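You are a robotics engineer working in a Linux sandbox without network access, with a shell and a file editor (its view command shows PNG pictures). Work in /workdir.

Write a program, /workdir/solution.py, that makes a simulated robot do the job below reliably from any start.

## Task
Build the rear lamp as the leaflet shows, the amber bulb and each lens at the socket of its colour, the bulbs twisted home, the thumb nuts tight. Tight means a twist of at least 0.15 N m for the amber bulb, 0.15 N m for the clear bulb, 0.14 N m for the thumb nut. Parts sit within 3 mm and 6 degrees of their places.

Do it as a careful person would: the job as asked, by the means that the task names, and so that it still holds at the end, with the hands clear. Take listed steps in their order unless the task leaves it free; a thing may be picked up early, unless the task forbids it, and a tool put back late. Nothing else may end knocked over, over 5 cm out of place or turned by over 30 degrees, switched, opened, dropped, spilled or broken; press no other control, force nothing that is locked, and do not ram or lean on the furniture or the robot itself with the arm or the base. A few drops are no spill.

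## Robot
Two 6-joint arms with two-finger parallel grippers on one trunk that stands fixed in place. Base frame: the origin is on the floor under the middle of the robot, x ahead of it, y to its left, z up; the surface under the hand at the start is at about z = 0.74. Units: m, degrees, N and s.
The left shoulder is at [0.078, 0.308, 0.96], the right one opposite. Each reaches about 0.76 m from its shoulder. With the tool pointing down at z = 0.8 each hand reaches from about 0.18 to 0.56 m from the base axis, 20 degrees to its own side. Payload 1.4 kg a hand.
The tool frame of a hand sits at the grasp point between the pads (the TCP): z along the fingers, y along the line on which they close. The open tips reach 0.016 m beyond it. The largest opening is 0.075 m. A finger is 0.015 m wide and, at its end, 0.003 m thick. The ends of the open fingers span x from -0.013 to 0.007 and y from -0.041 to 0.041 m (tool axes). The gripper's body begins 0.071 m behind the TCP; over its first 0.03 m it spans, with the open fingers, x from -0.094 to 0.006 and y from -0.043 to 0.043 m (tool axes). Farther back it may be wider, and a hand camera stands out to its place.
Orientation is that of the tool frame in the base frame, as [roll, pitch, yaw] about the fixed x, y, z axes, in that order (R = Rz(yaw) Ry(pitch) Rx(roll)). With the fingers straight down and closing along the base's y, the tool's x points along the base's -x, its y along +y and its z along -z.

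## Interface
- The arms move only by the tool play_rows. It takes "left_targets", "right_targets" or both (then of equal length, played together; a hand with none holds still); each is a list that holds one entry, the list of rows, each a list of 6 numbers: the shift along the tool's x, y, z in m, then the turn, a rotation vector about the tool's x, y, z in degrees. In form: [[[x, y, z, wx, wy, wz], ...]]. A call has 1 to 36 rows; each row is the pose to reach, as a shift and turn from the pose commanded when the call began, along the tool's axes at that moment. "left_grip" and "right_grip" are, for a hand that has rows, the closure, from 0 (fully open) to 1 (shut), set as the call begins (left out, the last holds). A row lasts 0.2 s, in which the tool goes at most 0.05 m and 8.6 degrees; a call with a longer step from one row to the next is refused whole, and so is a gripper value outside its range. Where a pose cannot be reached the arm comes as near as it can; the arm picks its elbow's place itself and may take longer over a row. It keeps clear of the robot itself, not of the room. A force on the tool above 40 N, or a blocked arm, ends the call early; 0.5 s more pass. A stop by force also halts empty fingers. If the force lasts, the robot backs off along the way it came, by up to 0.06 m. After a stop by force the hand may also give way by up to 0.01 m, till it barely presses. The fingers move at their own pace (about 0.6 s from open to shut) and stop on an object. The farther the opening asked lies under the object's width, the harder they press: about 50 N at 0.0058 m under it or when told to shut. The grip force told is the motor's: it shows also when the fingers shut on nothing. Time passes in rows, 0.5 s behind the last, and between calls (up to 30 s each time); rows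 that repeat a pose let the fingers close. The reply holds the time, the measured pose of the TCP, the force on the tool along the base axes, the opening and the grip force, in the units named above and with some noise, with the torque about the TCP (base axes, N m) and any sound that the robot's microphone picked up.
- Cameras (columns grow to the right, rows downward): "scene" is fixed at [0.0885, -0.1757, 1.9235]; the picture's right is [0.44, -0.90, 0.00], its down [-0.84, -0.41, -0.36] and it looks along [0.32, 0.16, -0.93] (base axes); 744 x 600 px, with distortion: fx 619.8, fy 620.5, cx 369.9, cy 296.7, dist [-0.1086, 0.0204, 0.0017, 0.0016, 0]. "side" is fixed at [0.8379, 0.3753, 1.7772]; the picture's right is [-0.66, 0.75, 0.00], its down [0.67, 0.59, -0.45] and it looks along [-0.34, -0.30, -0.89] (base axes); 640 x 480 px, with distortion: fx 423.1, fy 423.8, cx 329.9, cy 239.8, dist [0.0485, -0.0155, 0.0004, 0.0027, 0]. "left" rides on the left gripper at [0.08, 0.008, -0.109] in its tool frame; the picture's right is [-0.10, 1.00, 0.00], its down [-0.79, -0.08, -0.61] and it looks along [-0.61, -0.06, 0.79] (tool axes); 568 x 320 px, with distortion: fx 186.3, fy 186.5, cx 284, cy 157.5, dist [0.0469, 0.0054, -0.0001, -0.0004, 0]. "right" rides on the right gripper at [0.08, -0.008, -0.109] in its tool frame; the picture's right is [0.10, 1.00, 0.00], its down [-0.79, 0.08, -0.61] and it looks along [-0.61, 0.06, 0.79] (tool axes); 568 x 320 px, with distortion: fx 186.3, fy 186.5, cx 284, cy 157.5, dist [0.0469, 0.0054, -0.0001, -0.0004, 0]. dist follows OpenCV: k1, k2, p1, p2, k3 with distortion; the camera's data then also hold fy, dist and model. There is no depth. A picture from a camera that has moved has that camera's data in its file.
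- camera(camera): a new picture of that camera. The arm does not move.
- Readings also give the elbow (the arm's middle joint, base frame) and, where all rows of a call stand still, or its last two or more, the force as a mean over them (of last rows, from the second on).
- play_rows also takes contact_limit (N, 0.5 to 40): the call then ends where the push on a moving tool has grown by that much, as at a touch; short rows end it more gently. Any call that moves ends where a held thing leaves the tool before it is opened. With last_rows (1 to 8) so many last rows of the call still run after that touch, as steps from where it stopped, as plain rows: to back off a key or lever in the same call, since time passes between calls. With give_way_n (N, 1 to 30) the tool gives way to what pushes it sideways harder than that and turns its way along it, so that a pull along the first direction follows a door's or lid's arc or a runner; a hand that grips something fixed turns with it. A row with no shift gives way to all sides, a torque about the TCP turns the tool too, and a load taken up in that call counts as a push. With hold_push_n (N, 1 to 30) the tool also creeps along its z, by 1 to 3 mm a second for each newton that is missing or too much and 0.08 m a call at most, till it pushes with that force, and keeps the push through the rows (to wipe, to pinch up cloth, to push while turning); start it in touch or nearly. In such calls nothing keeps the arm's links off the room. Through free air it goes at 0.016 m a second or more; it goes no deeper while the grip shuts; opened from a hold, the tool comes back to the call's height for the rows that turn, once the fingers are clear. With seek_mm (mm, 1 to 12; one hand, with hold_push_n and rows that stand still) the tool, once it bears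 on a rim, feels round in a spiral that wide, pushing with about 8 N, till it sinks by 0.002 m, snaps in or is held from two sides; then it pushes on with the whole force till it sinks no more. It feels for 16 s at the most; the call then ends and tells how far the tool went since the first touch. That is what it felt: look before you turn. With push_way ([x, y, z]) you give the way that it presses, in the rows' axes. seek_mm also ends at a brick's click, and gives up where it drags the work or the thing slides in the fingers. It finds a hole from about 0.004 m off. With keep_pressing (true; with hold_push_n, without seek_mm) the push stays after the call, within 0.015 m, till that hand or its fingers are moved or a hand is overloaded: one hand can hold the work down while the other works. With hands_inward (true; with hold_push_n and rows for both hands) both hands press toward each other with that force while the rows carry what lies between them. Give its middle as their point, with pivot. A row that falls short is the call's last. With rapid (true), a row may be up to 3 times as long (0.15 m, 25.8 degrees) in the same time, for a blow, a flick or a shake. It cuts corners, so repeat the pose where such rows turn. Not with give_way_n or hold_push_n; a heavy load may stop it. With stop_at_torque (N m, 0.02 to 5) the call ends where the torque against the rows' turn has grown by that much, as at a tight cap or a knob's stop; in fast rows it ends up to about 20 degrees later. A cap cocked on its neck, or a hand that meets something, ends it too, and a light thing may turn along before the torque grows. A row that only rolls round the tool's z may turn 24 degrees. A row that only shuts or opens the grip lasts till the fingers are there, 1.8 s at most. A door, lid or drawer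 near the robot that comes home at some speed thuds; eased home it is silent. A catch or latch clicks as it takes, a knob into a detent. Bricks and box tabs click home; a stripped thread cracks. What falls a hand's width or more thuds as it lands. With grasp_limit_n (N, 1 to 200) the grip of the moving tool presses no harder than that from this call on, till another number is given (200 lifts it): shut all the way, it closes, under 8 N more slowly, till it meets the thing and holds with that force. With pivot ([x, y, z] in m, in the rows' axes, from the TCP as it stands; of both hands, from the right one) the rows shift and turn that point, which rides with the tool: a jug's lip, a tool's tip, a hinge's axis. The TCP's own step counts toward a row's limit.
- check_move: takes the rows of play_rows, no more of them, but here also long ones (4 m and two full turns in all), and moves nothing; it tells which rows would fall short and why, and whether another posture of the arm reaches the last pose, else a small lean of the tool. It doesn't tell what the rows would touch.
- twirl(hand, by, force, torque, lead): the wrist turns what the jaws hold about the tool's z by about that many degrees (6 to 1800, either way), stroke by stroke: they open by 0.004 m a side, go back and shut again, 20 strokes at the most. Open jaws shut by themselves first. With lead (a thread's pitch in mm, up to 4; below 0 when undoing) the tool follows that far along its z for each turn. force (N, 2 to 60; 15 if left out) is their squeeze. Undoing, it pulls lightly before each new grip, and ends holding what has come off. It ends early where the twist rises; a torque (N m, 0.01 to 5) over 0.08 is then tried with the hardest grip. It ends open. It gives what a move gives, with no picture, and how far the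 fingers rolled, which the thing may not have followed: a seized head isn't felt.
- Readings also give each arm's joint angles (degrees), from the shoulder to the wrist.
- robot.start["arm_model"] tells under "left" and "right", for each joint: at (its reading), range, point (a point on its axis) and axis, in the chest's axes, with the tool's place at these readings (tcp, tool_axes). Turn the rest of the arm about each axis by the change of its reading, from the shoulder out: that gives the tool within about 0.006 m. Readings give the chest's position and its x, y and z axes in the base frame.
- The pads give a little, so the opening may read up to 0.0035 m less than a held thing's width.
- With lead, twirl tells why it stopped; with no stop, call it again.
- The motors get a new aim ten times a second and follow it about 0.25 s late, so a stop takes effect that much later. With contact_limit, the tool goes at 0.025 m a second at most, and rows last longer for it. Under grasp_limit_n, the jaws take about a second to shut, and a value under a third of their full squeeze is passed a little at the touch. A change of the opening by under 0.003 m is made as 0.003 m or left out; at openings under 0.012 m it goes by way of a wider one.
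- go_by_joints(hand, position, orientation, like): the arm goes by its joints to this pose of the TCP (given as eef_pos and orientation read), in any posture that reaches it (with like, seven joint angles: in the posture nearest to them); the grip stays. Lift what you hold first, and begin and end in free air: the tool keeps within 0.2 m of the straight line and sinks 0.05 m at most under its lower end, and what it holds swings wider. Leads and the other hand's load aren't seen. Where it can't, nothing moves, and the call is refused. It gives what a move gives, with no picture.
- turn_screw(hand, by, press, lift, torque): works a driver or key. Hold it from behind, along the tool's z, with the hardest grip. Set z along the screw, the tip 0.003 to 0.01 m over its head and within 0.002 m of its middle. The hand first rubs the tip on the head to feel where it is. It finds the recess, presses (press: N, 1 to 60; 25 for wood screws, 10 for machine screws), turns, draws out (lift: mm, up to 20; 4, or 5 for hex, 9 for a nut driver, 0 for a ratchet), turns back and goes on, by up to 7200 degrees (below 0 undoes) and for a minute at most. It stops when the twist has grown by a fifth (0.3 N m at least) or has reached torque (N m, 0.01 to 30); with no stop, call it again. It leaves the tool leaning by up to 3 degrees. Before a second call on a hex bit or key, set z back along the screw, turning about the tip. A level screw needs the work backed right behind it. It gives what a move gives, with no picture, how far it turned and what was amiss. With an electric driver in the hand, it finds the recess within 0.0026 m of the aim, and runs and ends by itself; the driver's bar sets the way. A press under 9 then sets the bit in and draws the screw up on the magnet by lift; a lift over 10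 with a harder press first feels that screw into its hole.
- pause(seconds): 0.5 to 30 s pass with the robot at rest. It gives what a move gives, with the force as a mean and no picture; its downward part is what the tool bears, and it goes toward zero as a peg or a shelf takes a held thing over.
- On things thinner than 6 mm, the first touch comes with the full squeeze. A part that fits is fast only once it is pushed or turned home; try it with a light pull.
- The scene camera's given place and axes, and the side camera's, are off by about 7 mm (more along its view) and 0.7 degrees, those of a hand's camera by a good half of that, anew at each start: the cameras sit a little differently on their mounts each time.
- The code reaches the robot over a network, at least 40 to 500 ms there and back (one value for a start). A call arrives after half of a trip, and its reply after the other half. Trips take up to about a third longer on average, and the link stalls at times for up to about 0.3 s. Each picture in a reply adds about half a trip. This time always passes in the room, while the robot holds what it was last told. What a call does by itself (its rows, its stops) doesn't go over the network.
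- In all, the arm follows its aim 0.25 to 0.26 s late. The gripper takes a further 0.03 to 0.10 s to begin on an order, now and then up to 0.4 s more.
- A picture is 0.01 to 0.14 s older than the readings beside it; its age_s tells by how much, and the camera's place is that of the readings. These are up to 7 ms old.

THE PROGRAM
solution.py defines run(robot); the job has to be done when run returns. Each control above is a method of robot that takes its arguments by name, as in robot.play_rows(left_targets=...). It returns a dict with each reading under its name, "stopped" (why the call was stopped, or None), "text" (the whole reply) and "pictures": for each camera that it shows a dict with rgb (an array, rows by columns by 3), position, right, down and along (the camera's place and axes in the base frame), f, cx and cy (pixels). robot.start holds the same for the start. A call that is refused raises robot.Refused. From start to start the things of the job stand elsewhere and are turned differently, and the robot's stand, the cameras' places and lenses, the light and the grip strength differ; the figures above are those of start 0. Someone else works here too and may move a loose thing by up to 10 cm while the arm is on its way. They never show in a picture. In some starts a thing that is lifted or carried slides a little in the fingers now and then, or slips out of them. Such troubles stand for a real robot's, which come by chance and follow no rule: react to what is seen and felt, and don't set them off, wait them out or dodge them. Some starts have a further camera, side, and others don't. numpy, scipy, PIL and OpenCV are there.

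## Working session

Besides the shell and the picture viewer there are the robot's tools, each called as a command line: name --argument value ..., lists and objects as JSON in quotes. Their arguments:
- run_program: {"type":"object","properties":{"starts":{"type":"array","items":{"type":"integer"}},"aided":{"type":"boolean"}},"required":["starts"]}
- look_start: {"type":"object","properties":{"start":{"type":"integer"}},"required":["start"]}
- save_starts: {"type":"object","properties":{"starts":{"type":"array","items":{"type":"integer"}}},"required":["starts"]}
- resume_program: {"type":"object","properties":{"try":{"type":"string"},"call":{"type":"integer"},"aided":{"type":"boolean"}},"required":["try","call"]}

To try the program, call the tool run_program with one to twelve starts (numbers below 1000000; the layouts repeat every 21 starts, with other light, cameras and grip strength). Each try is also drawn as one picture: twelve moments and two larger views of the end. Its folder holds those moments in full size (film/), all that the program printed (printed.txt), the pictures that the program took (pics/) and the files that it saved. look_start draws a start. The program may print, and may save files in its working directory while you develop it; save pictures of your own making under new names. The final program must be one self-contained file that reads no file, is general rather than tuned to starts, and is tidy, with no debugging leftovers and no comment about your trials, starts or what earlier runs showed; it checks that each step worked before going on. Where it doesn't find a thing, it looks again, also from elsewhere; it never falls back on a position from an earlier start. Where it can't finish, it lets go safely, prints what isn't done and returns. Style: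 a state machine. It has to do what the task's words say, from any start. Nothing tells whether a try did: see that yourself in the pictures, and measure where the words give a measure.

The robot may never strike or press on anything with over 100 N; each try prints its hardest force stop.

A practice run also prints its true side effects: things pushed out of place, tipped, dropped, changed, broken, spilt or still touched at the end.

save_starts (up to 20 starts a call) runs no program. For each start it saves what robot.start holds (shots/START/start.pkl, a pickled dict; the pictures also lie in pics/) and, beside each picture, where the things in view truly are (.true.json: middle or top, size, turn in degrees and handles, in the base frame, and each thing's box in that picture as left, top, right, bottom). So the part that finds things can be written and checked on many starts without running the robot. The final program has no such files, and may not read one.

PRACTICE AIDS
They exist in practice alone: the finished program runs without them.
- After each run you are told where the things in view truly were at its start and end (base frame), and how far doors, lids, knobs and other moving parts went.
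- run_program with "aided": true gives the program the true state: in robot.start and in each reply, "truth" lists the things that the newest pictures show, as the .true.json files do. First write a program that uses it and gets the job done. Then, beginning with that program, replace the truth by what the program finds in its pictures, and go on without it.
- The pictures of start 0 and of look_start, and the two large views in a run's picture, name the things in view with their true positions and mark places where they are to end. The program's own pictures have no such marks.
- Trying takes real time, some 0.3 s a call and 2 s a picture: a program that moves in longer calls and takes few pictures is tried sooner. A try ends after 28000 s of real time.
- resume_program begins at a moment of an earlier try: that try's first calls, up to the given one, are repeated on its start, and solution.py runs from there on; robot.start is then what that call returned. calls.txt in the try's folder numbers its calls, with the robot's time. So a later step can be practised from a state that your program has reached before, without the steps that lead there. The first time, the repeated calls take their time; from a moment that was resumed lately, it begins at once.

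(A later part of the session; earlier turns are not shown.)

```bash
cd /workdir && cat src/p3_vision.py
```

```text
# ---------------------------------------------------------------- seeing

class View:
    """A picture with its camera. T is the best estimate of the camera's pose."""

    def __init__(self, picture):
        self.rgb = np.ascontiguousarray(picture["rgb"])
        self.height, self.width = self.rgb.shape[:2]
        self.focal = np.array([picture["f"], picture.get("fy", picture["f"])])
        self.centre = np.array([picture["cx"], picture["cy"]])
        self.dist = np.array(picture.get("dist", np.zeros(5)), float)
        u, _, v = np.linalg.svd(np.c_[picture["right"], picture["down"], picture["along"]])
        self.told = pose(u @ v, picture["position"])
        self.T = self.told
        self.blind = np.zeros((self.height, self.width), np.uint8)
        self.lab = cv2.cvtColor(self.rgb.astype(np.float32) / 255, cv2.COLOR_RGB2Lab)
        light, a, b = cv2.split(self.lab)
        value = self.rgb.max(2).astype(np.float32)
        # Scaled so that a plain edge steps by one or more.
        self.channels = np.stack([-light / 10, value / 25, -b / 9, (a + 0.6 * b) / 12, light / 8, a / 4, b / 4])
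        self.slopes = {}

    def pixels(self, P):
        depth = np.maximum(P[..., 2], 1e-3)
        x, y = np.clip(P[..., 0] / depth, -2, 2), np.clip(P[..., 1] / depth, -2, 2)
        k1, k2, p1, p2, k3 = self.dist
        r2 = x * x + y * y
        f = 1 + r2 * (k1 + r2 * (k2 + r2 * k3))
        return np.stack([x * f + 2 * p1 * x * y + p2 * (r2 + 2 * x * x),
                         y * f + p1 * (r2 + 2 * y * y) + 2 * p2 * x * y], -1) * self.focal + self.centre

    def project(self, P):
        return self.pixels(apply(inv(self.T), P))

    def shows(self, P, border=3):
        """Whether points lie in the picture and clear of the gripper."""
        C = apply(inv(self.T), P)
        u = self.pixels(C)
        inside = (C[:, 2] > 0.02) & (u >= border).all(1) & (u < (self.width - border, self.height - border)).all(1)
        i = np.where(inside[:, None], u + 0.5, 0).astype(int)
        return inside & (self.blind[i[:, 1], i[:, 0]] == 0)

    def blank(self, P, margin):
        hull = cv2.convexHull(np.round(self.project(P)).astype(np.int32))
        cv2.fillConvexPoly(self.blind, hull, 1)
        cv2.polylines(self.blind, [hull], True, 1, 2 * margin + 1)

    def slope(self, blur):
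        """Gradients of the channels, scaled so that a step of one gives one at any blur."""
        if blur not in self.slopes:
            soft = np.stack([cv2.GaussianBlur(t, (0, 0), blur) for t in self.channels])
            self.slopes[blur] = np.stack(np.gradient(soft, axis=(2, 1)), -1) * np.float32(2.5 * np.hypot(blur, 1))
        return self.slopes[blur]


def edge_step(tone, steps):
    return norm(steps, axis=0) if tone == ANY else np.max(steps, axis=0)


class Contour:
    """The visible edges of a set of pieces at the pose T: where they fall in the picture, and how they move.
    The pieces after the first are details, and count less."""

    def __init__(self, view, pieces, T, others=()):
        eye = view.T[:3, 3]
        placed = [(shape, T @ offset) for shape, offset in pieces]
        found = []
        for i, (shape, A) in enumerate(placed):
            E, R = shape.edges(apply(inv(A), eye)), A[:3, :3].T
            found.append(np.c_[apply(A, E[:, :3]), E[:, 3:6] @ R, E[:, 6:9] @ R, E[:, 9], np.full(len(E), 0.4 if i else 1)])
        E = np.vstack(found)
        E = E[view.shows(E[:, :3])]
        E = E[~hidden(E[:, :3], eye, [piece for piece in placed if not piece[0].clear] + list(others))]
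        self.points, self.tone = E[:, :3], E[:, 9].astype(int)
        self.at = view.project(self.points)
        step = view.project(self.points + E[:, 3:6]) - self.at
        normal = unit(np.c_[step[:, 1], -step[:, 0]])
        outward = view.project(self.points + E[:, 6:9] * 1e-4) - self.at
        self.normal = normal * np.sign((normal * outward).sum(1))[:, None]
        self.weight = np.minimum(norm(step, axis=1) / 2, 3) * E[:, 10]
        self.tolerance = np.maximum(0.8, 0.45 * MM * view.focal[0] / norm(self.points - eye, axis=1))
        slide = np.stack([view.project(self.points + e * 1e-5) - self.at for e in np.eye(3)], -1) / 1e-5
        self.flow = np.concatenate([slide, np.cross((self.points - T[:3, 3])[:, None], slide)], -1)

    def match(self, view, reach):
        """For each point, the distance along its normal to the best edge, and whether there is one."""
        s = np.arange(-reach - 1, reach + 1.01, 0.5)
        along = np.c_[-self.normal[:, 1], self.normal[:, 0]]
        X = (self.at[:, None, None] + s[:, None, None] * self.normal[:, None, None]
             + np.array([-0.8, 0, 0.8])[:, None] * along[:, None, None])
        steps = np.zeros((len(X), len(s) - 4))
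        for tone in np.unique(self.tone):
            rows = self.tone == tone
            v = np.array([map_coordinates(view.channels[c], [X[rows, ..., 1], X[rows, ..., 0]], order=1, mode="nearest")
                          for c in CHANNELS[tone]]).mean(-1)
            steps[rows] = edge_step(tone, v[..., :-4] - v[..., 4:])
        s = s[2:-2]
        peaks = np.zeros(steps.shape, bool)
        peaks[:, 1:-1] = (steps[:, 1:-1] >= steps[:, :-2]) & (steps[:, 1:-1] > steps[:, 2:])
        merit = np.where(peaks, np.sqrt(np.maximum(steps, 0)) * np.exp(-0.5 * (s / reach) ** 2), 0)
        k, i = np.clip(merit.argmax(1), 1, len(s) - 2), np.arange(len(X))
        before, best, after = steps[i, k - 1], steps[i, k], steps[i, k + 1]
        fine = np.clip(0.5 * (before - after) / np.minimum(before - 2 * best + after, -1e-6), -0.5, 0.5)
        return s[k] + 0.5 * fine, (merit.max(1) > 0) & (best > 0.3)


def hidden(P, eye, placed):
    """Which points are hidden from the eye by the placed shapes."""
    sight = unit(eye - P)
    out = np.zeros(len(P), bool)
    for shape, A in placed:
        to_centre = apply(A, shape.centre) - P
        nearest = (to_centre * sight).sum(1)
        i = np.nonzero(~out & (norm(np.cross(to_centre, sight), axis=1) < shape.radius) & (nearest > -shape.radius))[0]
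        if len(i):
            first = np.maximum(nearest[i] - shape.radius, 2 * MM)
            t = first[:, None] + np.arange(0, 2 * shape.radius, 2.5 * MM)
            inside = shape.distance(apply(inv(A), P[i, None] + t[..., None] * sight[i, None])) < -0.3 * MM
            out[i] = (inside & (t < norm(eye - P[i], axis=1)[:, None])).any(1)
    return out


def coarse_search(view, contour, cov):
    """Tries a grid of poses over the ways in which the contour is most unsure; gives the best and the grid's step."""
    pick = np.linspace(0, len(contour.at) - 1, min(len(contour.at), 110)).astype(int)
    at, normal, weight, tone = (a[pick] for a in (contour.at, contour.normal, contour.weight, contour.tone))
    root = np.linalg.cholesky(cov + 1e-14 * np.eye(6))
    flow = contour.flow[pick] @ root
    across = np.einsum("nk,nkj->nj", normal, flow) * np.sqrt(weight / weight.sum())[:, None]
    _, sizes, ways = np.linalg.svd(across, full_matrices=False)
    step = 1.0
    while np.prod(2 * np.floor(3 * sizes / step) + 1) > 12000:
        step *= 1.2
    axes = [np.arange(-n, n + 1) * step / max(size, 1e-9) for size, n in zip(sizes, np.floor(3 * sizes / step))]
    grid = np.stack(np.meshgrid(*axes), -1).reshape(-1, 6)
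    grid = grid[norm(grid, axis=1) < 3.6] @ ways
    u = np.round(at + np.einsum("nkj,gj->gnk", flow, grid)).astype(int)
    x, y = np.clip(u[..., 0], 0, view.width - 1), np.clip(u[..., 1], 0, view.height - 1)
    slopes = view.slope(float(np.ceil(step * 1.4) / 2))
    fall = np.zeros(x.shape)
    for kind in np.unique(tone):
        rows = tone == kind
        steps = [-(slopes[c, y[:, rows], x[:, rows]] * normal[rows]).sum(-1) for c in CHANNELS[kind]]
        fall[:, rows] = np.clip(edge_step(kind, steps), -0.3, 4)
    merit = np.where(view.blind[y, x] | (x != u[..., 0]) | (y != u[..., 1]), 0.2, fall / (1 + np.abs(fall)))
    score = merit @ weight / weight.sum() - 0.004 * (grid ** 2).sum(1)
    return root @ grid[score.argmax()], step


CHANCE_FIT, LEAST_EVIDENCE = 0.35, 14


class Sighting:
    """A pose fitted to a picture. fit is the share of the visible contour that lies on edges, and surprise is
    the square of how far the pose lies from the expected one, in standard deviations."""

    def __init__(self, T, information=None, fit=0.0, length=0.0, surprise=0.0):
        self.T, self.information, self.fit, self.length, self.surprise = T, information, fit, length, surprise

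    def good(self, fit=0.55, length=10):
        return self.fit >= fit and self.length >= length

    def evidence(self, handicap=0.0):
        """How much more of its contour lies on edges than would by chance."""
        return (self.fit - CHANCE_FIT - handicap) * self.length - self.surprise / 2 if self.good() else -np.inf


def locate(view, pieces, T0, cov, others=()):
    """Fits the pieces, expected at T0 with the covariance cov, to the edges of the picture."""
    T, step, window = T0, 1.0, cov
    for _ in range(2):
        contour = Contour(view, pieces, T, others)
        if len(contour.at) < 8:
            return Sighting(T0)
        d, step = coarse_search(view, contour, window)
        T = moved(T, d)
        if step < 1.5:
            break
        across = np.einsum("nk,nkj->nj", contour.normal, contour.flow)
        window = np.linalg.inv(np.linalg.inv(cov) + across.T @ across / len(across) / (1.5 * step) ** 2)
    # The seventh unknown is how many pixels the whole outline looks fatter than it is.
    prior = np.zeros((7, 7))
    prior[:6, :6], prior[6, 6] = np.linalg.inv(cov), 1 / 0.25 ** 2
    fat = 0.0
    for reach in (max(3.0, 2 * round(step)), 2.5, 2.0, 2.0):
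        contour = Contour(view, pieces, T, others)
        if len(contour.at) < 8:
            return Sighting(T0)
        miss, found = contour.match(view, reach)
        J = np.c_[np.einsum("nk,nkj->nj", contour.normal, contour.flow), np.ones(len(miss))]
        length = contour.weight.sum()
        trust = contour.weight * found * min(1, 40 / length) / 0.35 ** 2
        x, start = np.r_[np.zeros(6), fat], np.r_[gap(T0, T), 0]
        for _ in range(6):
            w = trust / (1 + ((miss - J @ x) / (reach / 4)) ** 2)
            data = J.T @ (J * w[:, None])
            x = np.linalg.solve(data + prior, J.T @ (w * miss) - prior @ start)
        T, fat = moved(T, x[:6]), x[6]
    information = data[:6, :6] - np.outer(data[:6, 6], data[:6, 6]) / (data[6, 6] + prior[6, 6])
    fit = contour.weight[found & (np.abs(miss - J @ x) < contour.tolerance)].sum() / length
    return Sighting(T, information, fit, length, gap(T0, T) @ prior[:6, :6] @ gap(T0, T))


# ---------------------------------------------------------------- what is known

class Belief:
    """One Kalman filter over the errors of both arms, of the cameras and of the places of all things."""

    def __init__(self):
        self.cov = np.zeros((0, 0))
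        self.slots = {}

    def reset(self, owner, cov):
        if owner not in self.slots:
            self.slots[owner] = slice(len(self.cov), len(self.cov) + len(cov))
            self.cov = np.pad(self.cov, (0, len(cov)))
        s = self.slots[owner]
        self.cov[s], self.cov[:, s] = 0, 0
        self.cov[s, s] = cov

    def loosen(self, owner, cov):
        self.cov[self.slots[owner], self.slots[owner]] += cov

    def fade(self, owner, keep, variance):
        s = self.slots[owner]
        self.cov[s] *= keep[:, None]
        self.cov[:, s] *= keep
        self.loosen(owner, np.diag((1 - keep ** 2) * variance))

    def rows(self, blocks):
        H = np.zeros((len(blocks[0][1]), len(self.cov)))
        for owner, block in blocks:
            H[:, self.slots[owner]] += block
        return H

    def expected(self, blocks):
        """Covariance of an apparent pose that hangs on the given (owner, Jacobian) blocks."""
        H = self.rows(blocks)
        return H @ self.cov @ H.T + spread(0.15, 0.15, 0.1, 0.1)

    def learn(self, blocks, residual, information):
        """Moves all owners until residual() is gone, and takes in what the picture told."""
        weigh = np.linalg.inv(self.expected(blocks))
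        link = self.cov @ self.rows(blocks).T
        for _ in range(2):
            change = link @ weigh @ residual()
            for owner, s in self.slots.items():
                owner.nudge(change[s])
        self.cov -= link @ (weigh - weigh @ np.linalg.inv(weigh + information) @ weigh) @ link.T
        self.cov = (self.cov + self.cov.T) / 2


class Thing:
    """A rigid set of (shape, offset) pieces. It rides on its parent (an arm or a thing), if it has one."""

    def __init__(self, belief, name, shape, extras=()):
        self.belief, self.name, self.shape, self.extras = belief, name, shape, list(extras)
        self.put(np.eye(4), np.zeros((6, 6)))

    def put(self, T, cov, parent=None):
        self.parent, self.local = parent, T if parent is None else inv(parent.T) @ T
        self.belief.reset(self, self.axes().T @ cov @ self.axes())

    def loosen(self, cov):
        self.belief.loosen(self, self.axes().T @ cov @ self.axes())

    def nudge(self, d):
        self.local = moved(self.local, d)

    def axes(self):
        return np.eye(6) if self.parent is None else np.kron(np.eye(2), self.parent.T[:3, :3])

    @property
    def T(self):
        return self.local if self.parent is None else self.parent.T @ self.local

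    def blocks(self):
        """How its pose hangs on the unknowns of the belief."""
        if self.parent is None:
            return [(self, self.axes())]
        carry = lever(self.T[:3, 3] - self.parent.T[:3, 3])
        return [(self, self.axes())] + [(owner, carry @ block) for owner, block in self.parent.blocks()]

    def pieces(self):
        return [(self.shape, np.eye(4))] + self.extras

    def features(self):
        """The pieces by which it is found in a picture."""
        return self.pieces()

    def placed(self):
        T = self.T
        return [(shape, T @ offset) for shape, offset in self.pieces()]

    def cloud(self):
        return np.vstack([apply(A, shape.cloud) for shape, A in self.placed()])

    def distance_to(self, T):
        """How far its points would move at most, were it at T."""
        return norm(apply(T, self.shape.cloud) - apply(self.T, self.shape.cloud), axis=1).max()

    def middle(self):
        return apply(self.T, self.shape.centre)
```

```bash
cd /workdir && cat src/p2_shapes.py src/p1_geom.py
```

```text
# ---------------------------------------------------------------- shapes

# How the inside of an edge differs from its outside in a picture, and in which of a view's channels that may show.
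DARK, BRIGHT, BLUE, WARM, SHINY, ANY = range(6)
CHANNELS = {DARK: [0], BRIGHT: [1], BLUE: [2], WARM: [3], SHINY: [1, 2], ANY: [4, 5, 6]}


def edge_set(points, steps, outward, tone):
    """Rows of: point, step along the edge, direction out of the material, tone."""
    return np.c_[points, steps, outward, np.full(len(points), tone)]


def circle(r, z, tone, x=0.0, inward=False):
    n = int(np.clip(2 * np.pi * r / (2 * MM), 16, 64))
    a = np.arange(n) * 2 * np.pi / n
    out = np.c_[np.cos(a), np.sin(a), 0 * a]
    return edge_set(out * r + (x, 0, z), np.cross(UP, out) * 2 * np.pi * r / n, -out if inward else out, tone)


class Lathe:
    """A solid of revolution about z; its profile, and that of its bore, is rows of radius and height in mm.
    Its outline shows from the height seen_from up. A clear one does not hide the other pieces of its thing."""

    def __init__(self, profile, tone=None, rings=(), bore=None, seen_from=0, clear=False):
        self.r, self.z = np.array(profile, float).T * MM
        self.seen_from, self.clear = seen_from * MM, clear
        self.tone, self.bore = tone, bore and np.array(bore).T[::-1] * MM
        self.rings = [circle(r * MM, z * MM, t, inward=inward) for r, z, t, inward in rings]
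        self.centre = np.array([0, 0, (self.z[0] + self.z[-1]) / 2])
        self.radius = np.hypot(self.r.max(), np.ptp(self.z) / 2)
        self.cloud = np.vstack([circle(r, z, 0)[::2, :3] for r, z in zip(self.r, self.z)])

    def distance(self, P):
        z, r = P[..., 2], np.hypot(P[..., 0], P[..., 1])
        side = r - np.interp(z, self.z, self.r)
        if self.bore is not None:
            side = np.maximum(side, np.interp(z, *self.bore) - r)
        return np.maximum(side, np.maximum(self.z[0] - z, z - self.z[-1]))

    def edges(self, eye):
        E = np.vstack(self.rings + (self.silhouette(eye) if self.tone is not None else []) + [np.zeros((0, 10))])
        return E[E[:, 2] >= self.seen_from]

    def silhouette(self, eye):
        faces = np.vstack([(0, -1), unit(np.c_[np.diff(self.z), -np.diff(self.r)]), (0, 1)])
        found = []
        for i, (r, z) in enumerate(zip(self.r, self.z)):
            below, above = faces[i], faces[i + 1]
            if below[0] * above[1] - below[1] * above[0] > 0:
                E = circle(r, z, self.tone)
                sight = np.c_[E[:, 6:8] @ eye[:2] - r, np.full(len(E), eye[2] - z)]
                mean = unit(below + above)
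                E[:, 6:9] = E[:, 6:9] * mean[0] + UP * mean[1]
                found.append(E[(sight @ below) * (sight @ above) < 0])
            if i + 1 < len(self.r) and above[0] > 0.05:
                c = (r - above[1] * (eye[2] - z) / above[0]) / (norm(eye[:2]) + 1e-9)
                for a in heading(eye) + np.arccos(c) * np.array([1, -1]) if abs(c) < 1 else ():
                    out = np.array([np.cos(a), np.sin(a), 0])
                    span = out * (self.r[i + 1] - r) + UP * (self.z[i + 1] - z)
                    n = int(np.ceil(norm(span) / (2 * MM)))
                    points = out * r + UP * z + np.outer((np.arange(n) + 0.5) / n, span)
                    normal = out * above[0] + UP * above[1]
                    found.append(edge_set(points, np.tile(span / n, (n, 1)), np.tile(normal, (n, 1)), self.tone))
        return found


class Slab:
    """A plate with round corners and round holes along its length (mm). Its outline is seen at its
    top edge or, where the wall faces the eye, at its foot; a mirroring wall shows only the height seen_at."""

    def __init__(self, length, width, corner, height, tone=None, holes=(), fillet=0, seen_at=None):
        self.half = np.array([length, width]) / 2 * MM
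        self.corner, self.height, self.fillet, self.clear = corner * MM, height * MM, fillet * MM, False
        self.levels = (0, self.height) if seen_at is None else (seen_at * MM, seen_at * MM)
        self.holes = [(x * MM, r * MM) for x, r, _ in holes]
        self.centre = np.array([0, 0, self.height / 2])
        self.radius = norm(np.r_[self.half, self.height / 2])
        rim = self.outline(0 if tone is None else tone)
        self.cloud = np.vstack([rim[::3, :3], rim[::3, :3] + UP * self.height])
        self.rim = np.vstack([rim[:0 if tone is None else None]]
                             + [circle(r * MM, 0, t, x * MM, True) for x, r, t in holes if t is not None])

    def outline(self, tone):
        arc = circle(self.corner, 0, tone)
        arc = arc[np.abs(arc[:, 6:8]).min(1) > 0.01]
        arc[:, :2] += np.sign(arc[:, 6:8]) * (self.half - self.corner)
        found = [arc]
        for axis, sign in itertools.product((0, 1), (1, -1)):
            span = 2 * (self.half[axis] - self.corner)
            n = int(np.ceil(span / (4 * MM)))
            along, out = np.eye(3)[axis], sign * np.eye(3)[1 - axis]
            points = np.outer((np.arange(n) + 0.5) / n - 0.5, along * span) + out * self.half[1 - axis]
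            found.append(edge_set(points, np.tile(along * span / n, (n, 1)), np.tile(out, (n, 1)), tone))
        return np.vstack(found)

    def distance(self, P):
        d = np.abs(P[..., :2]) - (self.half - self.corner)
        side = norm(np.maximum(d, 0), axis=-1) + np.minimum(d.max(-1), 0) - self.corner
        for x, r in self.holes:
            side = np.maximum(side, r - np.hypot(P[..., 0] - x, P[..., 1]))
        side, end = side + self.fillet, np.maximum(-P[..., 2], P[..., 2] - self.height) + self.fillet
        return np.where((side > 0) & (end > 0), np.hypot(side, end), np.maximum(side, end)) - self.fillet

    def edges(self, eye):
        E = self.rim.copy()
        out, up = unit(np.c_[((eye - E[:, :3]) * E[:, 6:9]).sum(1), np.full(len(E), eye[2])]).T
        E[:, 2] = np.where(out > 0, *self.levels) + self.fillet * (np.sign(out) - out)
        E[:, :3] += E[:, 6:9] * self.fillet * (up - 1)[:, None]
        return E


PITCH, STUD_X = 74, 138
SOCKETS, STUDS = np.array([-PITCH, 0, PITCH]) * MM, np.array([-STUD_X, STUD_X]) * MM
GLOBE = 37 * MM


def openings(r, tone, stud_r=None, stud_tone=None):
    return ([(x, r, tone) for x in (-PITCH, 0, PITCH)]
            + [(x, stud_r, stud_tone) for x in (-STUD_X, STUD_X) if stud_r])


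def lens_shape(tone):
    return Lathe([(33, 0), (33, 3), (29, 3.1), (27, 27), (24, 28), (23, 32), (17, 35), (6, 38)], tone)


def bulb_shape(tone):
    return Lathe([(7.5, 0), (7.5, 18), (7.7, 21), (9.6, 27), (12.2, 32.5), (13, 37), (12.3, 41.2), (10.2, 45),
                  (7, 48), (3, 49.7)], tone, seen_from=19, clear=True)


HOUSING = Slab(306, 80, 25, 30, DARK, openings(22, None), fillet=3)
SOCKET = Lathe([(11, 0), (11, 26.5)], bore=[(7.7, 0), (7.7, 26.5)],
               rings=[(11.1, 26.5, BRIGHT, False), (7.5, 26.5, BRIGHT, True)])
STUD = Lathe([(3, 33), (3, 47.5), (2, 49)], BRIGHT)
GLAND = Slab(16, 14, 2, 20)
BOWL = [(15, 0), (22, 22.9), (26.8, 23), (26.8, 32)]
REFLECTOR = Lathe(BOWL, bore=[(11.5, 0), (19, 23), (23.5, 32)],
                  rings=[(24.2, 31.3, BRIGHT, True), (26.8, 31.3, SHINY, False)])
REFLECTOR_WALL = Lathe(BOWL, ANY, clear=True)
SEAL = Slab(306, 80, 25, 2, BLUE, openings(27.2, BLUE, 7, BLUE))
BEZEL = Slab(306, 80, 25, 6, ANY, openings(30.2, ANY, 4), seen_at=4.5)
LENS = {"amber": lens_shape(WARM), "red": lens_shape(WARM), "clear": lens_shape(ANY)}
BULB = {"amber": bulb_shape(WARM), "clear": bulb_shape(ANY)}
BULB_CAP = Lathe([(7.5, 0), (7.5, 17.5)], ANY, rings=[(7, 18, BRIGHT, False)])
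NUT = Lathe([(7.8, 0), (7.8, 2.95), (9.7, 3), (9.7, 13), (8.5, 14)], DARK)
BULB_BLOCK = Slab(170, 40, 4, 16, WARM, [(x, 8.5, DARK) for x in (-55, 0, 55)])
REFLECTOR_BLOCK = Slab(236, 50, 6, 8, WARM)
PEG = Lathe([(11, 8), (11, 14)])
REST_SPINE, REST_BAR = Slab(244, 30, 1, 8), Slab(9, 88, 1, 17)
LEAFLET_FOOT, LEAFLET_SHEET = Slab(4, 440, 1, 2), Slab(315, 440, 1, 2)

# A finger, level by level from its tip: z, the x of its sloping back, and its thickness (mm).
FINGER = np.array([(16, -7, 2.2), (8, -13, 3.8), (0, -19, 6), (-10, -28, 8.5), (-20, -38, 11), (-30, -47, 14.5),
                   (-40, -57, 18.5), (-50, -72, 24), (-58, -94, 28), (-71, -94, 28)]) * MM
FINGER_FRONT = 6.5 * MM
TIP = np.array([(FINGER_FRONT, 0, FINGER[0, 0]), (FINGER[0, 1], 0, FINGER[0, 0])])


def finger_corners(width, sign):
    return np.array([[(x, sign * (width / 2 + t), z) for x in (FINGER_FRONT, back) for t in (0, thick)]
                     for z, back, thick in FINGER])


@functools.cache
def gripper_cloud(millimetres):
    """Points on fingers, body and camera in the tool frame, at an opening."""
    camera = pose(rot_y(-np.arctan2(0.61, 0.79)), (0.08, 0, -0.109))
    points = [box((-94, 6), (-45, 45), (-101, -71), 15), box((-74, -14), (-30, 30), (-170, -110), 20),
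              apply(camera, box((-10, 10), (-26, 26), (-21, 0), 11)), box((0, 60), (-10, 10), (-135, -120), 20)]
    for z in np.r_[16:-12:-4, -12:-72:-10] * MM:
        back, thick = (np.interp(-z, -FINGER[:, 0], FINGER[:, k]) for k in (1, 2))
        xs = np.linspace(back, FINGER_FRONT, 4 if z > -0.02 else 7)
        points.append([(x, sign * (millimetres * MM / 2 + t), z) for x in xs for t in (0, thick) for sign in (1, -1)])
    return np.vstack(points)


class Fingers:
    """The outline that the open fingers show to their own camera, in the tool frame: up the outer edge, over the
    tip and down the inner edge, as x, distance from the pad's face and z (mm)."""
    CORNERS = np.array([(6.5, 15.1, -30), (6.5, 7.5, -12), (6.5, 5.1, 1.1), (6.5, 2.8, 14), (5.2, 3.2, 16.5),
                        (6.9, 0, 14.1), (-3.3, 0, 14.7), (-13, 0.5, 8), (-28, 1.1, -10), (-47, 2.6, -30)]) * MM
    clear = True

    def __init__(self):
        found = []
        for sign in (1, -1):
            for i, (a, b) in enumerate(itertools.pairwise((self.CORNERS + (0, OPENING / 2, 0)) * (1, sign, 1))):
                n = int(np.ceil(norm(b - a) / (2 * MM)))
                out = (1, 0, 1) if i == 4 else (0, sign if i < 4 else -sign, 0)
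                points = a + np.outer((np.arange(n) + 0.5) / n, b - a)
                found.append(edge_set(points, np.tile((b - a) / n, (n, 1)), np.tile(out, (n, 1)), DARK))
        self.outline = np.vstack(found)

    def edges(self, eye):
        return self.outline


"""Builds the rear lamp: reflectors, bulbs, seal, lenses, bezel and thumb nuts, in the leaflet's order."""
import collections
import enum
import functools
import itertools

import cv2
import numpy as np
from scipy.ndimage import map_coordinates
from scipy.spatial.transform import Rotation

# ---------------------------------------------------------------- geometry

MM = 0.001
BENCH = 0.74
UP = np.array([0.0, 0.0, 1.0])
rad, deg, norm = np.radians, np.degrees, np.linalg.norm


def rot(v):
    return cv2.Rodrigues(np.asarray(v, float))[0]


def rotvec(R):
    return Rotation.from_matrix(R).as_rotvec()


def rot_x(a):
    c, s = np.cos(a), np.sin(a)
    return np.array([[1, 0, 0], [0, c, -s], [0, s, c]])


def rot_y(a):
    c, s = np.cos(a), np.sin(a)
    return np.array([[c, 0, s], [0, 1, 0], [-s, 0, c]])


def rot_z(a):
    c, s = np.cos(a), np.sin(a)
    return np.array([[c, -s, 0], [s, c, 0], [0, 0, 1]])


def pose(R=np.eye(3), p=(0, 0, 0)):
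    T = np.eye(4)
    T[:3, :3], T[:3, 3] = R, p
    return T


def shift(x=0.0, y=0.0, z=0.0):
    return pose(p=(x, y, z))


def on_bench(x, y, yaw=0.0, height=0.0):
    return pose(rot_z(yaw), (x, y, BENCH + height))


def inv(T):
    return pose(T[:3, :3].T, -T[:3, :3].T @ T[:3, 3])


def apply(T, P):
    return np.asarray(P, float) @ T[:3, :3].T + T[:3, 3]


def at_places(P, places):
    """The points P of a thing on the bench, for each row x, y, yaw of places."""
    x, y, yaw = np.moveaxis(places[..., None], -2, 0)
    c, s = np.cos(yaw), np.sin(yaw)
    return np.stack([x + c * P[:, 0] - s * P[:, 1], y + s * P[:, 0] + c * P[:, 1], 0 * x + BENCH + P[:, 2]], -1)


def moved(T, d):
    """T shifted by d[:3] and turned about its own origin by d[3:], both in base axes."""
    out = T.copy()
    out[..., :3, :3], out[..., :3, 3] = rot(d[3:]) @ T[..., :3, :3], T[..., :3, 3] + d[:3]
    return out


def gap(A, B):
    """The d for which moved(A, d) is B."""
    return np.r_[B[:3, 3] - A[:3, 3], rotvec(B[:3, :3] @ A[:3, :3].T)]


def lever(r):
    """Carries a small shift and turn to a point that lies r from its centre."""
    A = np.eye(6)
    A[:3, 3:] = [[0, r[2], -r[1]], [-r[2], 0, r[0]], [r[1], -r[0], 0]]
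    return A


def unit(v):
    return v / (norm(v, axis=-1, keepdims=True) + 1e-12)


def heading(v):
    return np.arctan2(v[1], v[0])


def wrap(a):
    return (a + np.pi) % (2 * np.pi) - np.pi


def ramp(x, low, high):
    return np.clip((x - low) / (high - low), 0, 1)


def tilt_of(T):
    return np.arccos(np.clip(T[2, 2], -1, 1))


def spread(xy, z, tilt, yaw):
    """Covariance of a pose from its standard deviations in mm and degrees."""
    return np.diag(np.r_[xy * MM, xy * MM, z * MM, rad([tilt, tilt, yaw])] ** 2)


def box(xs, ys, zs, step=1000):
    """Points on the faces of a box that is given in mm."""
    axes = [np.linspace(a, b, int(np.ceil((b - a) / step)) + 1) for a, b in (xs, ys, zs)]
    P = np.array(list(itertools.product(*axes)))
    return P[((P == P.min(0)) | (P == P.max(0))).any(1)] * MM


# ---------------------------------------------------------------- kinematics

HANDS = ("left", "right")
SIDE = {"left": 1, "right": -1}
ARM_BASE = {hand: np.array([0.06, 0.3 * SIDE[hand], 0.96]) for hand in HANDS}
SHOULDER, UPPER_ARM, FOREARM, WRIST, ELBOW_BEND = 0.02, 0.264, 0.25224, 0.074, rad(13.763)
WRIST_TO_TCP = np.array([0.044, 0.0, 0.1663])
JOINT_LOW = rad([-145, -85, 21, -85, -85, -115])
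JOINT_HIGH = rad([145, 115, 170, 86, 85, 115])
OPENING = 0.075


def forward(hand, q):
    """Nominal tool pose, and the places of shoulder, elbow and both wrist joints."""
    R = rot_z(q[0])
    shoulder = ARM_BASE[hand] + R[:, 0] * SHOULDER
    elbow = shoulder + (R @ rot_y(q[1]))[:, 2] * UPPER_ARM
    pitch = elbow + (R @ rot_y(q[1] + q[2] - ELBOW_BEND))[:, 2] * FOREARM
    R = R @ rot_y(q[1] + q[2] + q[3])
    wrist = pitch + R[:, 2] * WRIST
    R = R @ rot_x(q[4]) @ rot_z(q[5])
    return pose(R, wrist + R @ WRIST_TO_TCP), (shoulder, elbow, pitch, wrist)


def inverse(hand, T):
    """Nominal joint angles for a tool pose, or for a stack of them; NaN beyond the arm's length."""
    R = T[..., :3, :3]
    w = T[..., :3, 3] - R @ WRIST_TO_TCP - ARM_BASE[hand]
    swing = np.arctan2(w[..., 1], w[..., 0])
    c, s = np.cos(swing)[..., None], np.sin(swing)[..., None]
    ahead, across = c * R[..., 0, :] + s * R[..., 1, :], c * R[..., 1, :] - s * R[..., 0, :]
    pitch = np.arctan2(ahead[..., 2], R[..., 2, 2]) % (2 * np.pi)
    x = np.hypot(w[..., 0], w[..., 1]) - SHOULDER - WRIST * np.sin(pitch)
    z = w[..., 2] - WRIST * np.cos(pitch)
    c = (x * x + z * z - UPPER_ARM ** 2 - FOREARM ** 2) / (2 * UPPER_ARM * FOREARM)
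    bend = np.arccos(np.where(np.abs(c) <= 1, c, np.nan))
    lift = np.arctan2(x, z) - np.arctan2(FOREARM * np.sin(bend), UPPER_ARM + FOREARM * c)
    elbow = bend + ELBOW_BEND
    return np.stack([swing, lift, elbow, pitch - lift - elbow, np.arcsin(np.clip(-across[..., 2], -1, 1)),
                     np.arctan2(across[..., 0], across[..., 1])], -1)


def pointing_down(yaw, lean=0.0, towards=0.0):
    """Tool axes with the camera looking along yaw, and the fingers leant by lean towards a heading."""
    axis = np.array([np.sin(towards), -np.cos(towards), 0.0])
    return rot(axis * lean) @ rot_z(yaw) @ np.diag([-1.0, 1.0, -1.0])
```

```bash
cd /workdir && cat src/p6a_plan.py src/p6b_drag.py
```

```text
# ---------------------------------------------------------------- planning the hands' work

RAISE = rad([0, -10, 0, 10, 0, 0])
FOLDED = rad([0, 5, 95, 80, 0, 0])
UNSTRETCHED = rad([0, 0, 12, 0, 0, 0])
HOPELESS = 18
# The corner of the robot's own deck, and balls about the hand (place in the tool frame, radius) that must clear it.
DECK = np.array([0.154, 0.45, 0.852])
HAND_BALLS = np.array([(-44, 0, -166, 65), (-44, 0, -120, 70), (-44, 50, -85, 60), (-44, -50, -85, 60),
                       (85, 0, -118, 48), (0, 40, 0, 46), (0, -40, 0, 46)]) * MM

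# How a part gets from one pose to another: the spin leaves it alike, and the grip is laid on that.
Transfer = collections.namedtuple("Transfer", "cost arm grip spin goal")


def posture_cost(arm, T, spare=rad(4)):
    """Grows as the posture for a tool pose, true or as read, nears the end of a joint or the deck; infinite beyond."""
    q, true = arm.reading_for(T), inverse(arm.hand, T)
    room = np.minimum(np.minimum(q, true) - JOINT_LOW - UNSTRETCHED, JOINT_HIGH - np.maximum(q, true))
    cost = (np.maximum(1 - room / rad(20), 0) ** 2).sum(-1) * 2.5 + 0.05 * q[..., 5] ** 2
    balls = np.swapaxes(T[..., :3, :3] @ HAND_BALLS[:, :3].T + T[..., :3, 3:], -1, -2)
    balls[..., 1] = np.abs(balls[..., 1])
    deck = (norm(np.maximum(balls - DECK, 0), axis=-1) - HAND_BALLS[:, 3]).min(-1)
    return np.where((room.min(-1) > spare) & (deck > -0.01), cost + 4 * ramp(deck, 0.025, -0.01), np.inf)


class Floor:
    """A map of how far each point of the bench lies from the given sets of points."""
    STEP, CORNER, SIZE = 4 * MM, np.array([0.0, -0.9]), (275, 450)

    def __init__(self, clouds):
        empty = np.ones(self.SIZE, np.uint8)
        for P in clouds:
            cv2.fillConvexPoly(empty, cv2.convexHull(self.cells(P)[:, ::-1].astype(np.int32)), 0)
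        self.distance = cv2.distanceTransform(empty, cv2.DIST_L2, 5) * self.STEP

    def cells(self, P):
        return np.clip(np.round((P[..., :2] - self.CORNER) / self.STEP).astype(int), 0, np.array(self.SIZE) - 1)

    def room(self, P):
        i = self.cells(P)
        return self.distance[i[..., 0], i[..., 1]]


class Holds:
    """The least cost of each arm and grip on a part at one pose. Crowding is added only where it comes to matter."""

    def __init__(self, planner, part, T, opening):
        self.planner, self.T, self.opening, self.spin = planner, T, opening, {}
        self.poses = T @ part.spins @ np.array([grip.tool for grip in part.grips])[:, None]
        self.strain = np.array([planner.strain(arm, self.poses) + planner.shyness(arm, self.poses)
                                for arm in planner.world.arms])
        self.cost = self.strain.min(-1)

    def work_out(self, hold):
        if hold not in self.spin:
            self.cost[hold], self.spin[hold] = self.planner.roomiest(self.poses[hold[1]], self.strain[hold], self.opening)


class Planner:
    """Finds grips and ways that the arms can reach, and that keep clear of all things but the ignored ones.
    Plans keep a margin, which a lenient planner uses up when a part sits in the fingers otherwise than planned."""

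    def __init__(self, world, *ignore, lenient=False):
        self.world, self.things = world, world.things(*ignore)
        self.slack, self.spare = (3 * MM, 0.0) if lenient else (0.0, rad(4))
        self.solids = [(shape, inv(A), apply(A, shape.centre), apply(A, shape.cloud)[:, 2].max())
                       for thing in self.things for shape, A in thing.placed()]

    def clearance(self, P, enough=0.02):
        least = min(enough, P[:, 2].min() - BENCH)
        middle = P.mean(0)
        extent = norm(P - middle, axis=1).max()
        for shape, to_shape, centre, top in self.solids:
            if norm(centre - middle) < extent + shape.radius + least:
                near = P[P[:, 2] < top + least]
                if len(near):
                    least = min(least, shape.distance(apply(to_shape, near)).min())
        return least

    def crowding(self, T, opening):
        """Grows as the gripper at T nears things; infinite if it would touch."""
        cloud = gripper_cloud(round(opening / MM))
        ends = cloud[:, 2] > -0.02
        tips = self.clearance(apply(T, cloud[ends]))
        rest = self.clearance(apply(T, cloud[~ends])) if tips + self.slack > 0.5 * MM else 0
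        return np.exp(-tips / (3 * MM)) * 3 + np.exp(-rest / (6 * MM)) * 6 if rest + self.slack > 5 * MM else np.inf

    def strain(self, arm, poses):
        """The cost of coming straight down to each of the tool's poses; a flat view of the fingertips adds to it."""
        cost = np.maximum(*(posture_cost(arm, shift(z=z) @ poses, self.spare) for z in (0, 0.05)))
        cost = cost + 4 * ramp(poses[..., 2, :3] @ -unit(arm.mount[:3, 3]), -0.15, 0.2)
        return np.where(poses[..., 2, 2] < -0.3, cost, np.inf)

    def shyness(self, arm, poses):
        """A cost on poses like those in which this arm has met with trouble."""
        return sum(3 * np.exp(-(norm(poses[..., :3, 3] - T[:3, 3], axis=-1) / 0.08) ** 2
                              - (norm(poses[..., :3, :3] - T[:3, :3], axis=(-2, -1)) / 0.5) ** 2)
                   for unlucky, T in self.world.mishaps if unlucky is arm)

    def roomiest(self, poses, strain, opening):
        """The least sum of strain and crowding among the tool's poses, and its index."""
        best = (np.inf, 0)
        for i in np.argsort(strain):
            if strain[i] >= min(best[0], HOPELESS):
                break
            best = min(best, (strain[i] + self.crowding(poses[i], opening), i))
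        return best

    def cheapest(self, arm, poses, opening):
        return self.roomiest(poses, self.strain(arm, poses) + self.shyness(arm, poses), opening)

    def join(self, part, start, goal, limit):
        """The cheapest way to carry a part between two sets of holds in one grip, or None."""
        while True:
            costs = start.cost + goal.cost + [grip.cost for grip in part.grips]
            hold = np.unravel_index(costs.argmin(), costs.shape)
            if costs[hold] >= limit:
                return None
            if hold in start.spin and hold in goal.spin:
                return Transfer(costs[hold], self.world.arms[hold[0]], part.grips[hold[1]], part.spins[start.spin[hold]], goal.T)
            (goal if hold in start.spin else start).work_out(hold)

    def transfer(self, part, goal, limit=HOPELESS):
        return self.join(part, Holds(self, part, part.T, part.opening), Holds(self, part, goal, part.release), limit)

    def free_spots(self, part, keep_out=()):
        """Places where a part may be put down, each with its cost, handy and roomy ones first."""
        front, right, left = self.world.edges
        P = np.stack(np.meshgrid(np.arange(front + 0.05, 0.66, 0.01), np.arange(right + 0.06, left - 0.06, 0.01)), -1)
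        P = P.reshape(-1, 2)
        room = Floor([t.cloud() for t in self.things] + list(keep_out)).room(P) - part.shape.radius
        reach = np.min([norm(P - base[:2], axis=1) for base in ARM_BASE.values()], 0)
        cost = np.where(room > 8 * MM, 5 * np.exp(-room / (15 * MM)), np.inf) + 2 * ramp(P[:, 0] - front, 0.09, 0.04)
        rank, found = cost + 20 * np.maximum(reach - 0.44, 0), []
        while rank.min() < np.inf and len(found) < 30:
            i = rank.argmin()
            found.append((cost[i], P[i]))
            rank[norm(P - P[i], axis=1) < 0.055] = np.inf
        return found

    def relay(self, part, goal=None, keep_out=()):
        """The cheapest way to put a part down at a free spot from which it can go on to the goal, or None."""
        ends = [Holds(self, part, T, part.opening) for T in (part.T, goal) if T is not None]
        if not all(self.join(part, end, end, 2 * HOPELESS) for end in ends):
            return None
        best, limit = None, 2 * HOPELESS
        for cost, (x, y) in self.free_spots(part, keep_out):
            cost += 3 * norm(part.middle()[:2] - (x, y))
            for T in part.set_downs(x, y):
                between = Holds(self, part, T, part.opening)
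                ways = [self.join(part, end, between, min(limit - cost, HOPELESS)) for end in ends]
                if all(ways) and cost + sum(way.cost for way in ways) < limit:
                    best, limit = ways[0], cost + sum(way.cost for way in ways)
        return best

    def viewpoint(self, point, distance, turn=0.0, arms=None):
        """An arm and a tool pose from which its camera has a good view of a point."""
        options = []
        for arm in arms or self.world.arms:
            towards = heading(point - ARM_BASE[arm.hand])
            for lean, more, share in itertools.product((0, 15, 30, 45), (0, 0.04, 0.1, 0.2), (1, 0.5)):
                T = pose(pointing_down(towards + turn * share, rad(lean), towards), point) @ shift(z=-distance - more)
                options.append((posture_cost(arm, T) + (lean / 35) ** 2 + 40 * more + (1 - share)
                                + 3 * norm(point - ARM_BASE[arm.hand]), arm, T))
        for cost, arm, T in sorted(options, key=lambda option: option[0]):
            if cost < np.inf and self.clearance(apply(T, gripper_cloud(75)), 0.03) >= min(0.03, distance / 4):
                return arm, T
        raise Trouble("there is no good view")

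    def stroke(self, part, axis):
        """An arm, a pitch and the yaws between which it can best turn a part about an upright axis."""
        best = (0, None)
        for pitch, arm in itertools.product((0, 8, 15, 25), self.world.arms):
            yaws = heading(axis[:3, 3] - ARM_BASE[arm.hand]) + rad(np.arange(110, -111, -10))
            poses = np.array([axis @ part.turn_grip(pitch, yaw) for yaw in yaws])
            strain = self.strain(arm, poses)
            able = [s < 1.5 and self.crowding(T, part.turn_opening) < 3 for s, T in zip(strain, poses)]
            for works, run in itertools.groupby(range(len(yaws)), able.__getitem__):
                run = list(run)
                merit = (len(run) - 2) / (1 + pitch / 15) / (1 + strain[run].mean()) if works else 0
                if merit > best[0]:
                    best = merit, (arm, pitch, yaws[run[0]], yaws[run[-1]])
        return best[1]

    def route(self, arm, goal):
        """Postures that lead to the readings goal over all things."""
        cloud = gripper_cloud(round(arm.width / MM))
        if arm.held:
            cloud = np.vstack([cloud, apply(inv(arm.T), arm.held.cloud())])

        def room(q):
            return self.clearance(apply(arm.tool_at(q), cloud), 0.025)

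        wanted, tried = min(room(arm.q), room(goal)) - 3 * MM, []
        for k in (0, 0.5, 1, 1.5, 2.2, 3):
            stops = [np.clip(q + k * RAISE, JOINT_LOW, JOINT_HIGH) for q in (arm.q, goal)] * (k > 0)
            stops = [arm.q] + stops + [goal]
            rooms = [room(a + t * (b - a)) - (wanted if norm(b - a) < 0.5 else max(wanted, 0.02 * np.sin(np.pi * t)))
                     for a, b in itertools.pairwise(stops) for t in np.linspace(0, 1, int(norm(b - a) / 0.07) + 2)]
            tried.append((min(rooms), stops[1:]))
            if min(rooms) >= 0:
                break
        return max(tried, key=lambda way: way[0])[1]


# ---------------------------------------------------------------- planning where the housing goes

def place_of(T):
    return np.array([T[0, 3], T[1, 3], heading(T[:3, 0])])


def trailed(places, stud, pull):
    """Where the housing gets to when a stud is pulled by a vector: its other stud follows like a trailer's axle."""
    way, length = np.arctan2(pull[..., 1], pull[..., 0]), norm(pull, axis=-1)
    flip = np.where(stud > 0, 0, np.pi)
    off = 2 * np.arctan(np.tan(wrap(places[..., 2] + flip - way) / 2) * np.exp(-length / np.ptp(STUDS)))
    before, after = places[..., 2], way + off - flip
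    return np.stack([places[..., 0] + pull[..., 0] + stud * (np.cos(before) - np.cos(after)),
                     places[..., 1] + pull[..., 1] + stud * (np.sin(before) - np.sin(after)), after], -1)


class Haul:
    """Plans pulls at the studs that bring the housing to where the hands can turn its bulbs and nuts."""
    AXES = np.array([(x, 0, 0) for x in np.r_[STUDS, SOCKETS]])
    DISCS = np.array([(x, y, 0) for x in np.linspace(-0.128, 0.128, 7) for y in (-0.015, 0.015)]
                     + [(0.108, 0.029, 0), (-0.108, -0.029, 0)])
    PULLS = np.array([(s * np.cos(a), s * np.sin(a)) for a in rad(np.arange(0, 360, 15))
                      for s in (0.025, 0.05, 0.08, 0.11, 0.15, 0.2, 0.26)])
    PULL_COST, CLEARING_COST = 1.2, 1.5

    def __init__(self, world):
        self.world, self.here, self.planner = world, place_of(world.housing.T), Planner(world)
        loose = [t for t in world.things(world.housing) if t.parent is None]
        self.small = [t for t in loose if t in world.small_parts]
        self.floor = Floor([t.cloud() for t in loose if t not in self.small])
        self.bases = np.array([apply(arm.foot(arm.errors), ARM_BASE[arm.hand])[:2] for arm in world.arms])
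        self.plates = [(plate, self.holds(plate)) for plate in (world.seal, world.bezel) if plate.parent is None]

    def holds(self, plate):
        """The grips in which a plate can be picked up: cost, arm and tool."""
        planner = Planner(self.world, plate, self.world.housing, *self.small)
        found = [(grip.cost + planner.cheapest(arm, plate.T @ plate.spins @ grip.tool, plate.opening)[0], arm, grip.tool)
                 for arm in self.world.arms for grip in plate.grips]
        return [hold for hold in found if hold[0] < np.inf]

    def reach(self, P):
        return norm(P[..., None, :2] - self.bases, axis=-1)

    def awkwardness(self, places):
        """How hard the work on the housing is at each of the places."""
        axes = at_places(self.AXES, places)
        cost = np.interp(self.reach(axes).min(-1), (0.18, 0.25, 0.45, 0.48, 0.51, 0.54, 0.9), (5, 0, 0, 0.4, 2, 6, 20))
        cost = cost.sum(-1) + 0.6 * ramp(axes[:, :2, 0] - self.world.edges[0], 0.07, 0.015).sum(-1)
        for plate, holds in self.plates:
            if holds:
                goals = np.array([on_bench(*place, plate.aim) for place in places])[:, None] @ END_FOR_END
                ways = np.min([hold + self.planner.strain(arm, goals @ tool).min(1) for hold, arm, tool in holds], 0)
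                cost += np.minimum(ways - min(hold[0] for hold in holds), 10)
        return cost

    def nearness(self, places):
        """How far the housing keeps from fixed things and from the front edge, and from each small part."""
        fixed = self.floor.room(at_places(self.DISCS, places)).min(-1) - 0.025
        edge = at_places(self.AXES[:2], places)[..., 0].min(-1) - self.world.edges[0] - 0.012
        d = np.array([t.middle()[:2] for t in self.small]).reshape(-1, 2) - places[..., None, :2]
        c, s = np.cos(places[..., 2:]), np.sin(places[..., 2:])
        out = np.maximum(np.abs([c * d[..., 0] + s * d[..., 1], c * d[..., 1] - s * d[..., 0]])
                         - np.reshape((0.128, 0.02), (2,) + (1,) * places.ndim), 0)
        return np.minimum(fixed, edge), norm(out, axis=0) - 0.025 - np.array([t.shape.radius for t in self.small])

    def plan(self):
        """The pulls as (stud, vector), the places passed, and the small parts in their way."""
        room, rooms = self.nearness(self.here)
        tightest, nearest = min(room - 3 * MM, 4 * MM), np.minimum(rooms - 3 * MM, 12 * MM)
        beam = [(0.0, self.here, np.zeros(len(self.small), bool), [])]
        best = (self.awkwardness(self.here[None])[0], beam[0])
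        moves = [(stud, pull) for stud in STUDS for pull in self.PULLS]
        studs, pulls = (np.array(column) for column in zip(*moves))
        for _ in range(4):
            grown = {}
            for cost, place, blockers, way in beam:
                start = at_places(self.AXES[:2], place)[(studs > 0).astype(int), :2]
                ends = self.reach(np.array([start, start + pulls]))
                reach = np.where(ends.min(0) > 0.22, ends.max(0), np.inf).min(-1)
                push = -(pulls * (start - place[:2])).sum(1) / STUDS[1]
                passed = trailed(place, studs[:, None], pulls[:, None] * np.linspace(0.125, 1, 8)[:, None])
                room, rooms = self.nearness(passed)
                hit = blockers | (rooms < nearest).any(1)
                costs = (cost + self.PULL_COST + self.CLEARING_COST * (hit.sum(1) - blockers.sum()) + 2 * norm(pulls, axis=1)
                         + 2 * ramp(reach, 0.58, 0.67) + 15 * np.maximum(push, 0) + 2 * ramp(room, 0.022, 0).mean(1))
                for i in np.nonzero((reach < 0.67) & (push < 0.09) & (room.min(1) > tightest) & (costs < best[0]))[0]:
                    key = tuple(np.round(passed[i, -1] / (0.02, 0.02, 0.12)))
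                    if key not in grown or costs[i] < grown[key][0]:
                        grown[key] = costs[i], passed[i, -1], hit[i], way + [(*moves[i], passed[i])]
            if not grown:
                break
            nodes = list(grown.values())
            totals = np.array([node[0] for node in nodes]) + self.awkwardness(np.array([node[1] for node in nodes]))
            beam = [nodes[i] for i in np.argsort(totals)[:80]]
            best = min(best, (totals.min(), beam[0]), key=lambda option: option[0])
        _, _, blockers, way = best[1]
        return way, [t for t, hit in zip(self.small, blockers) if hit]
```

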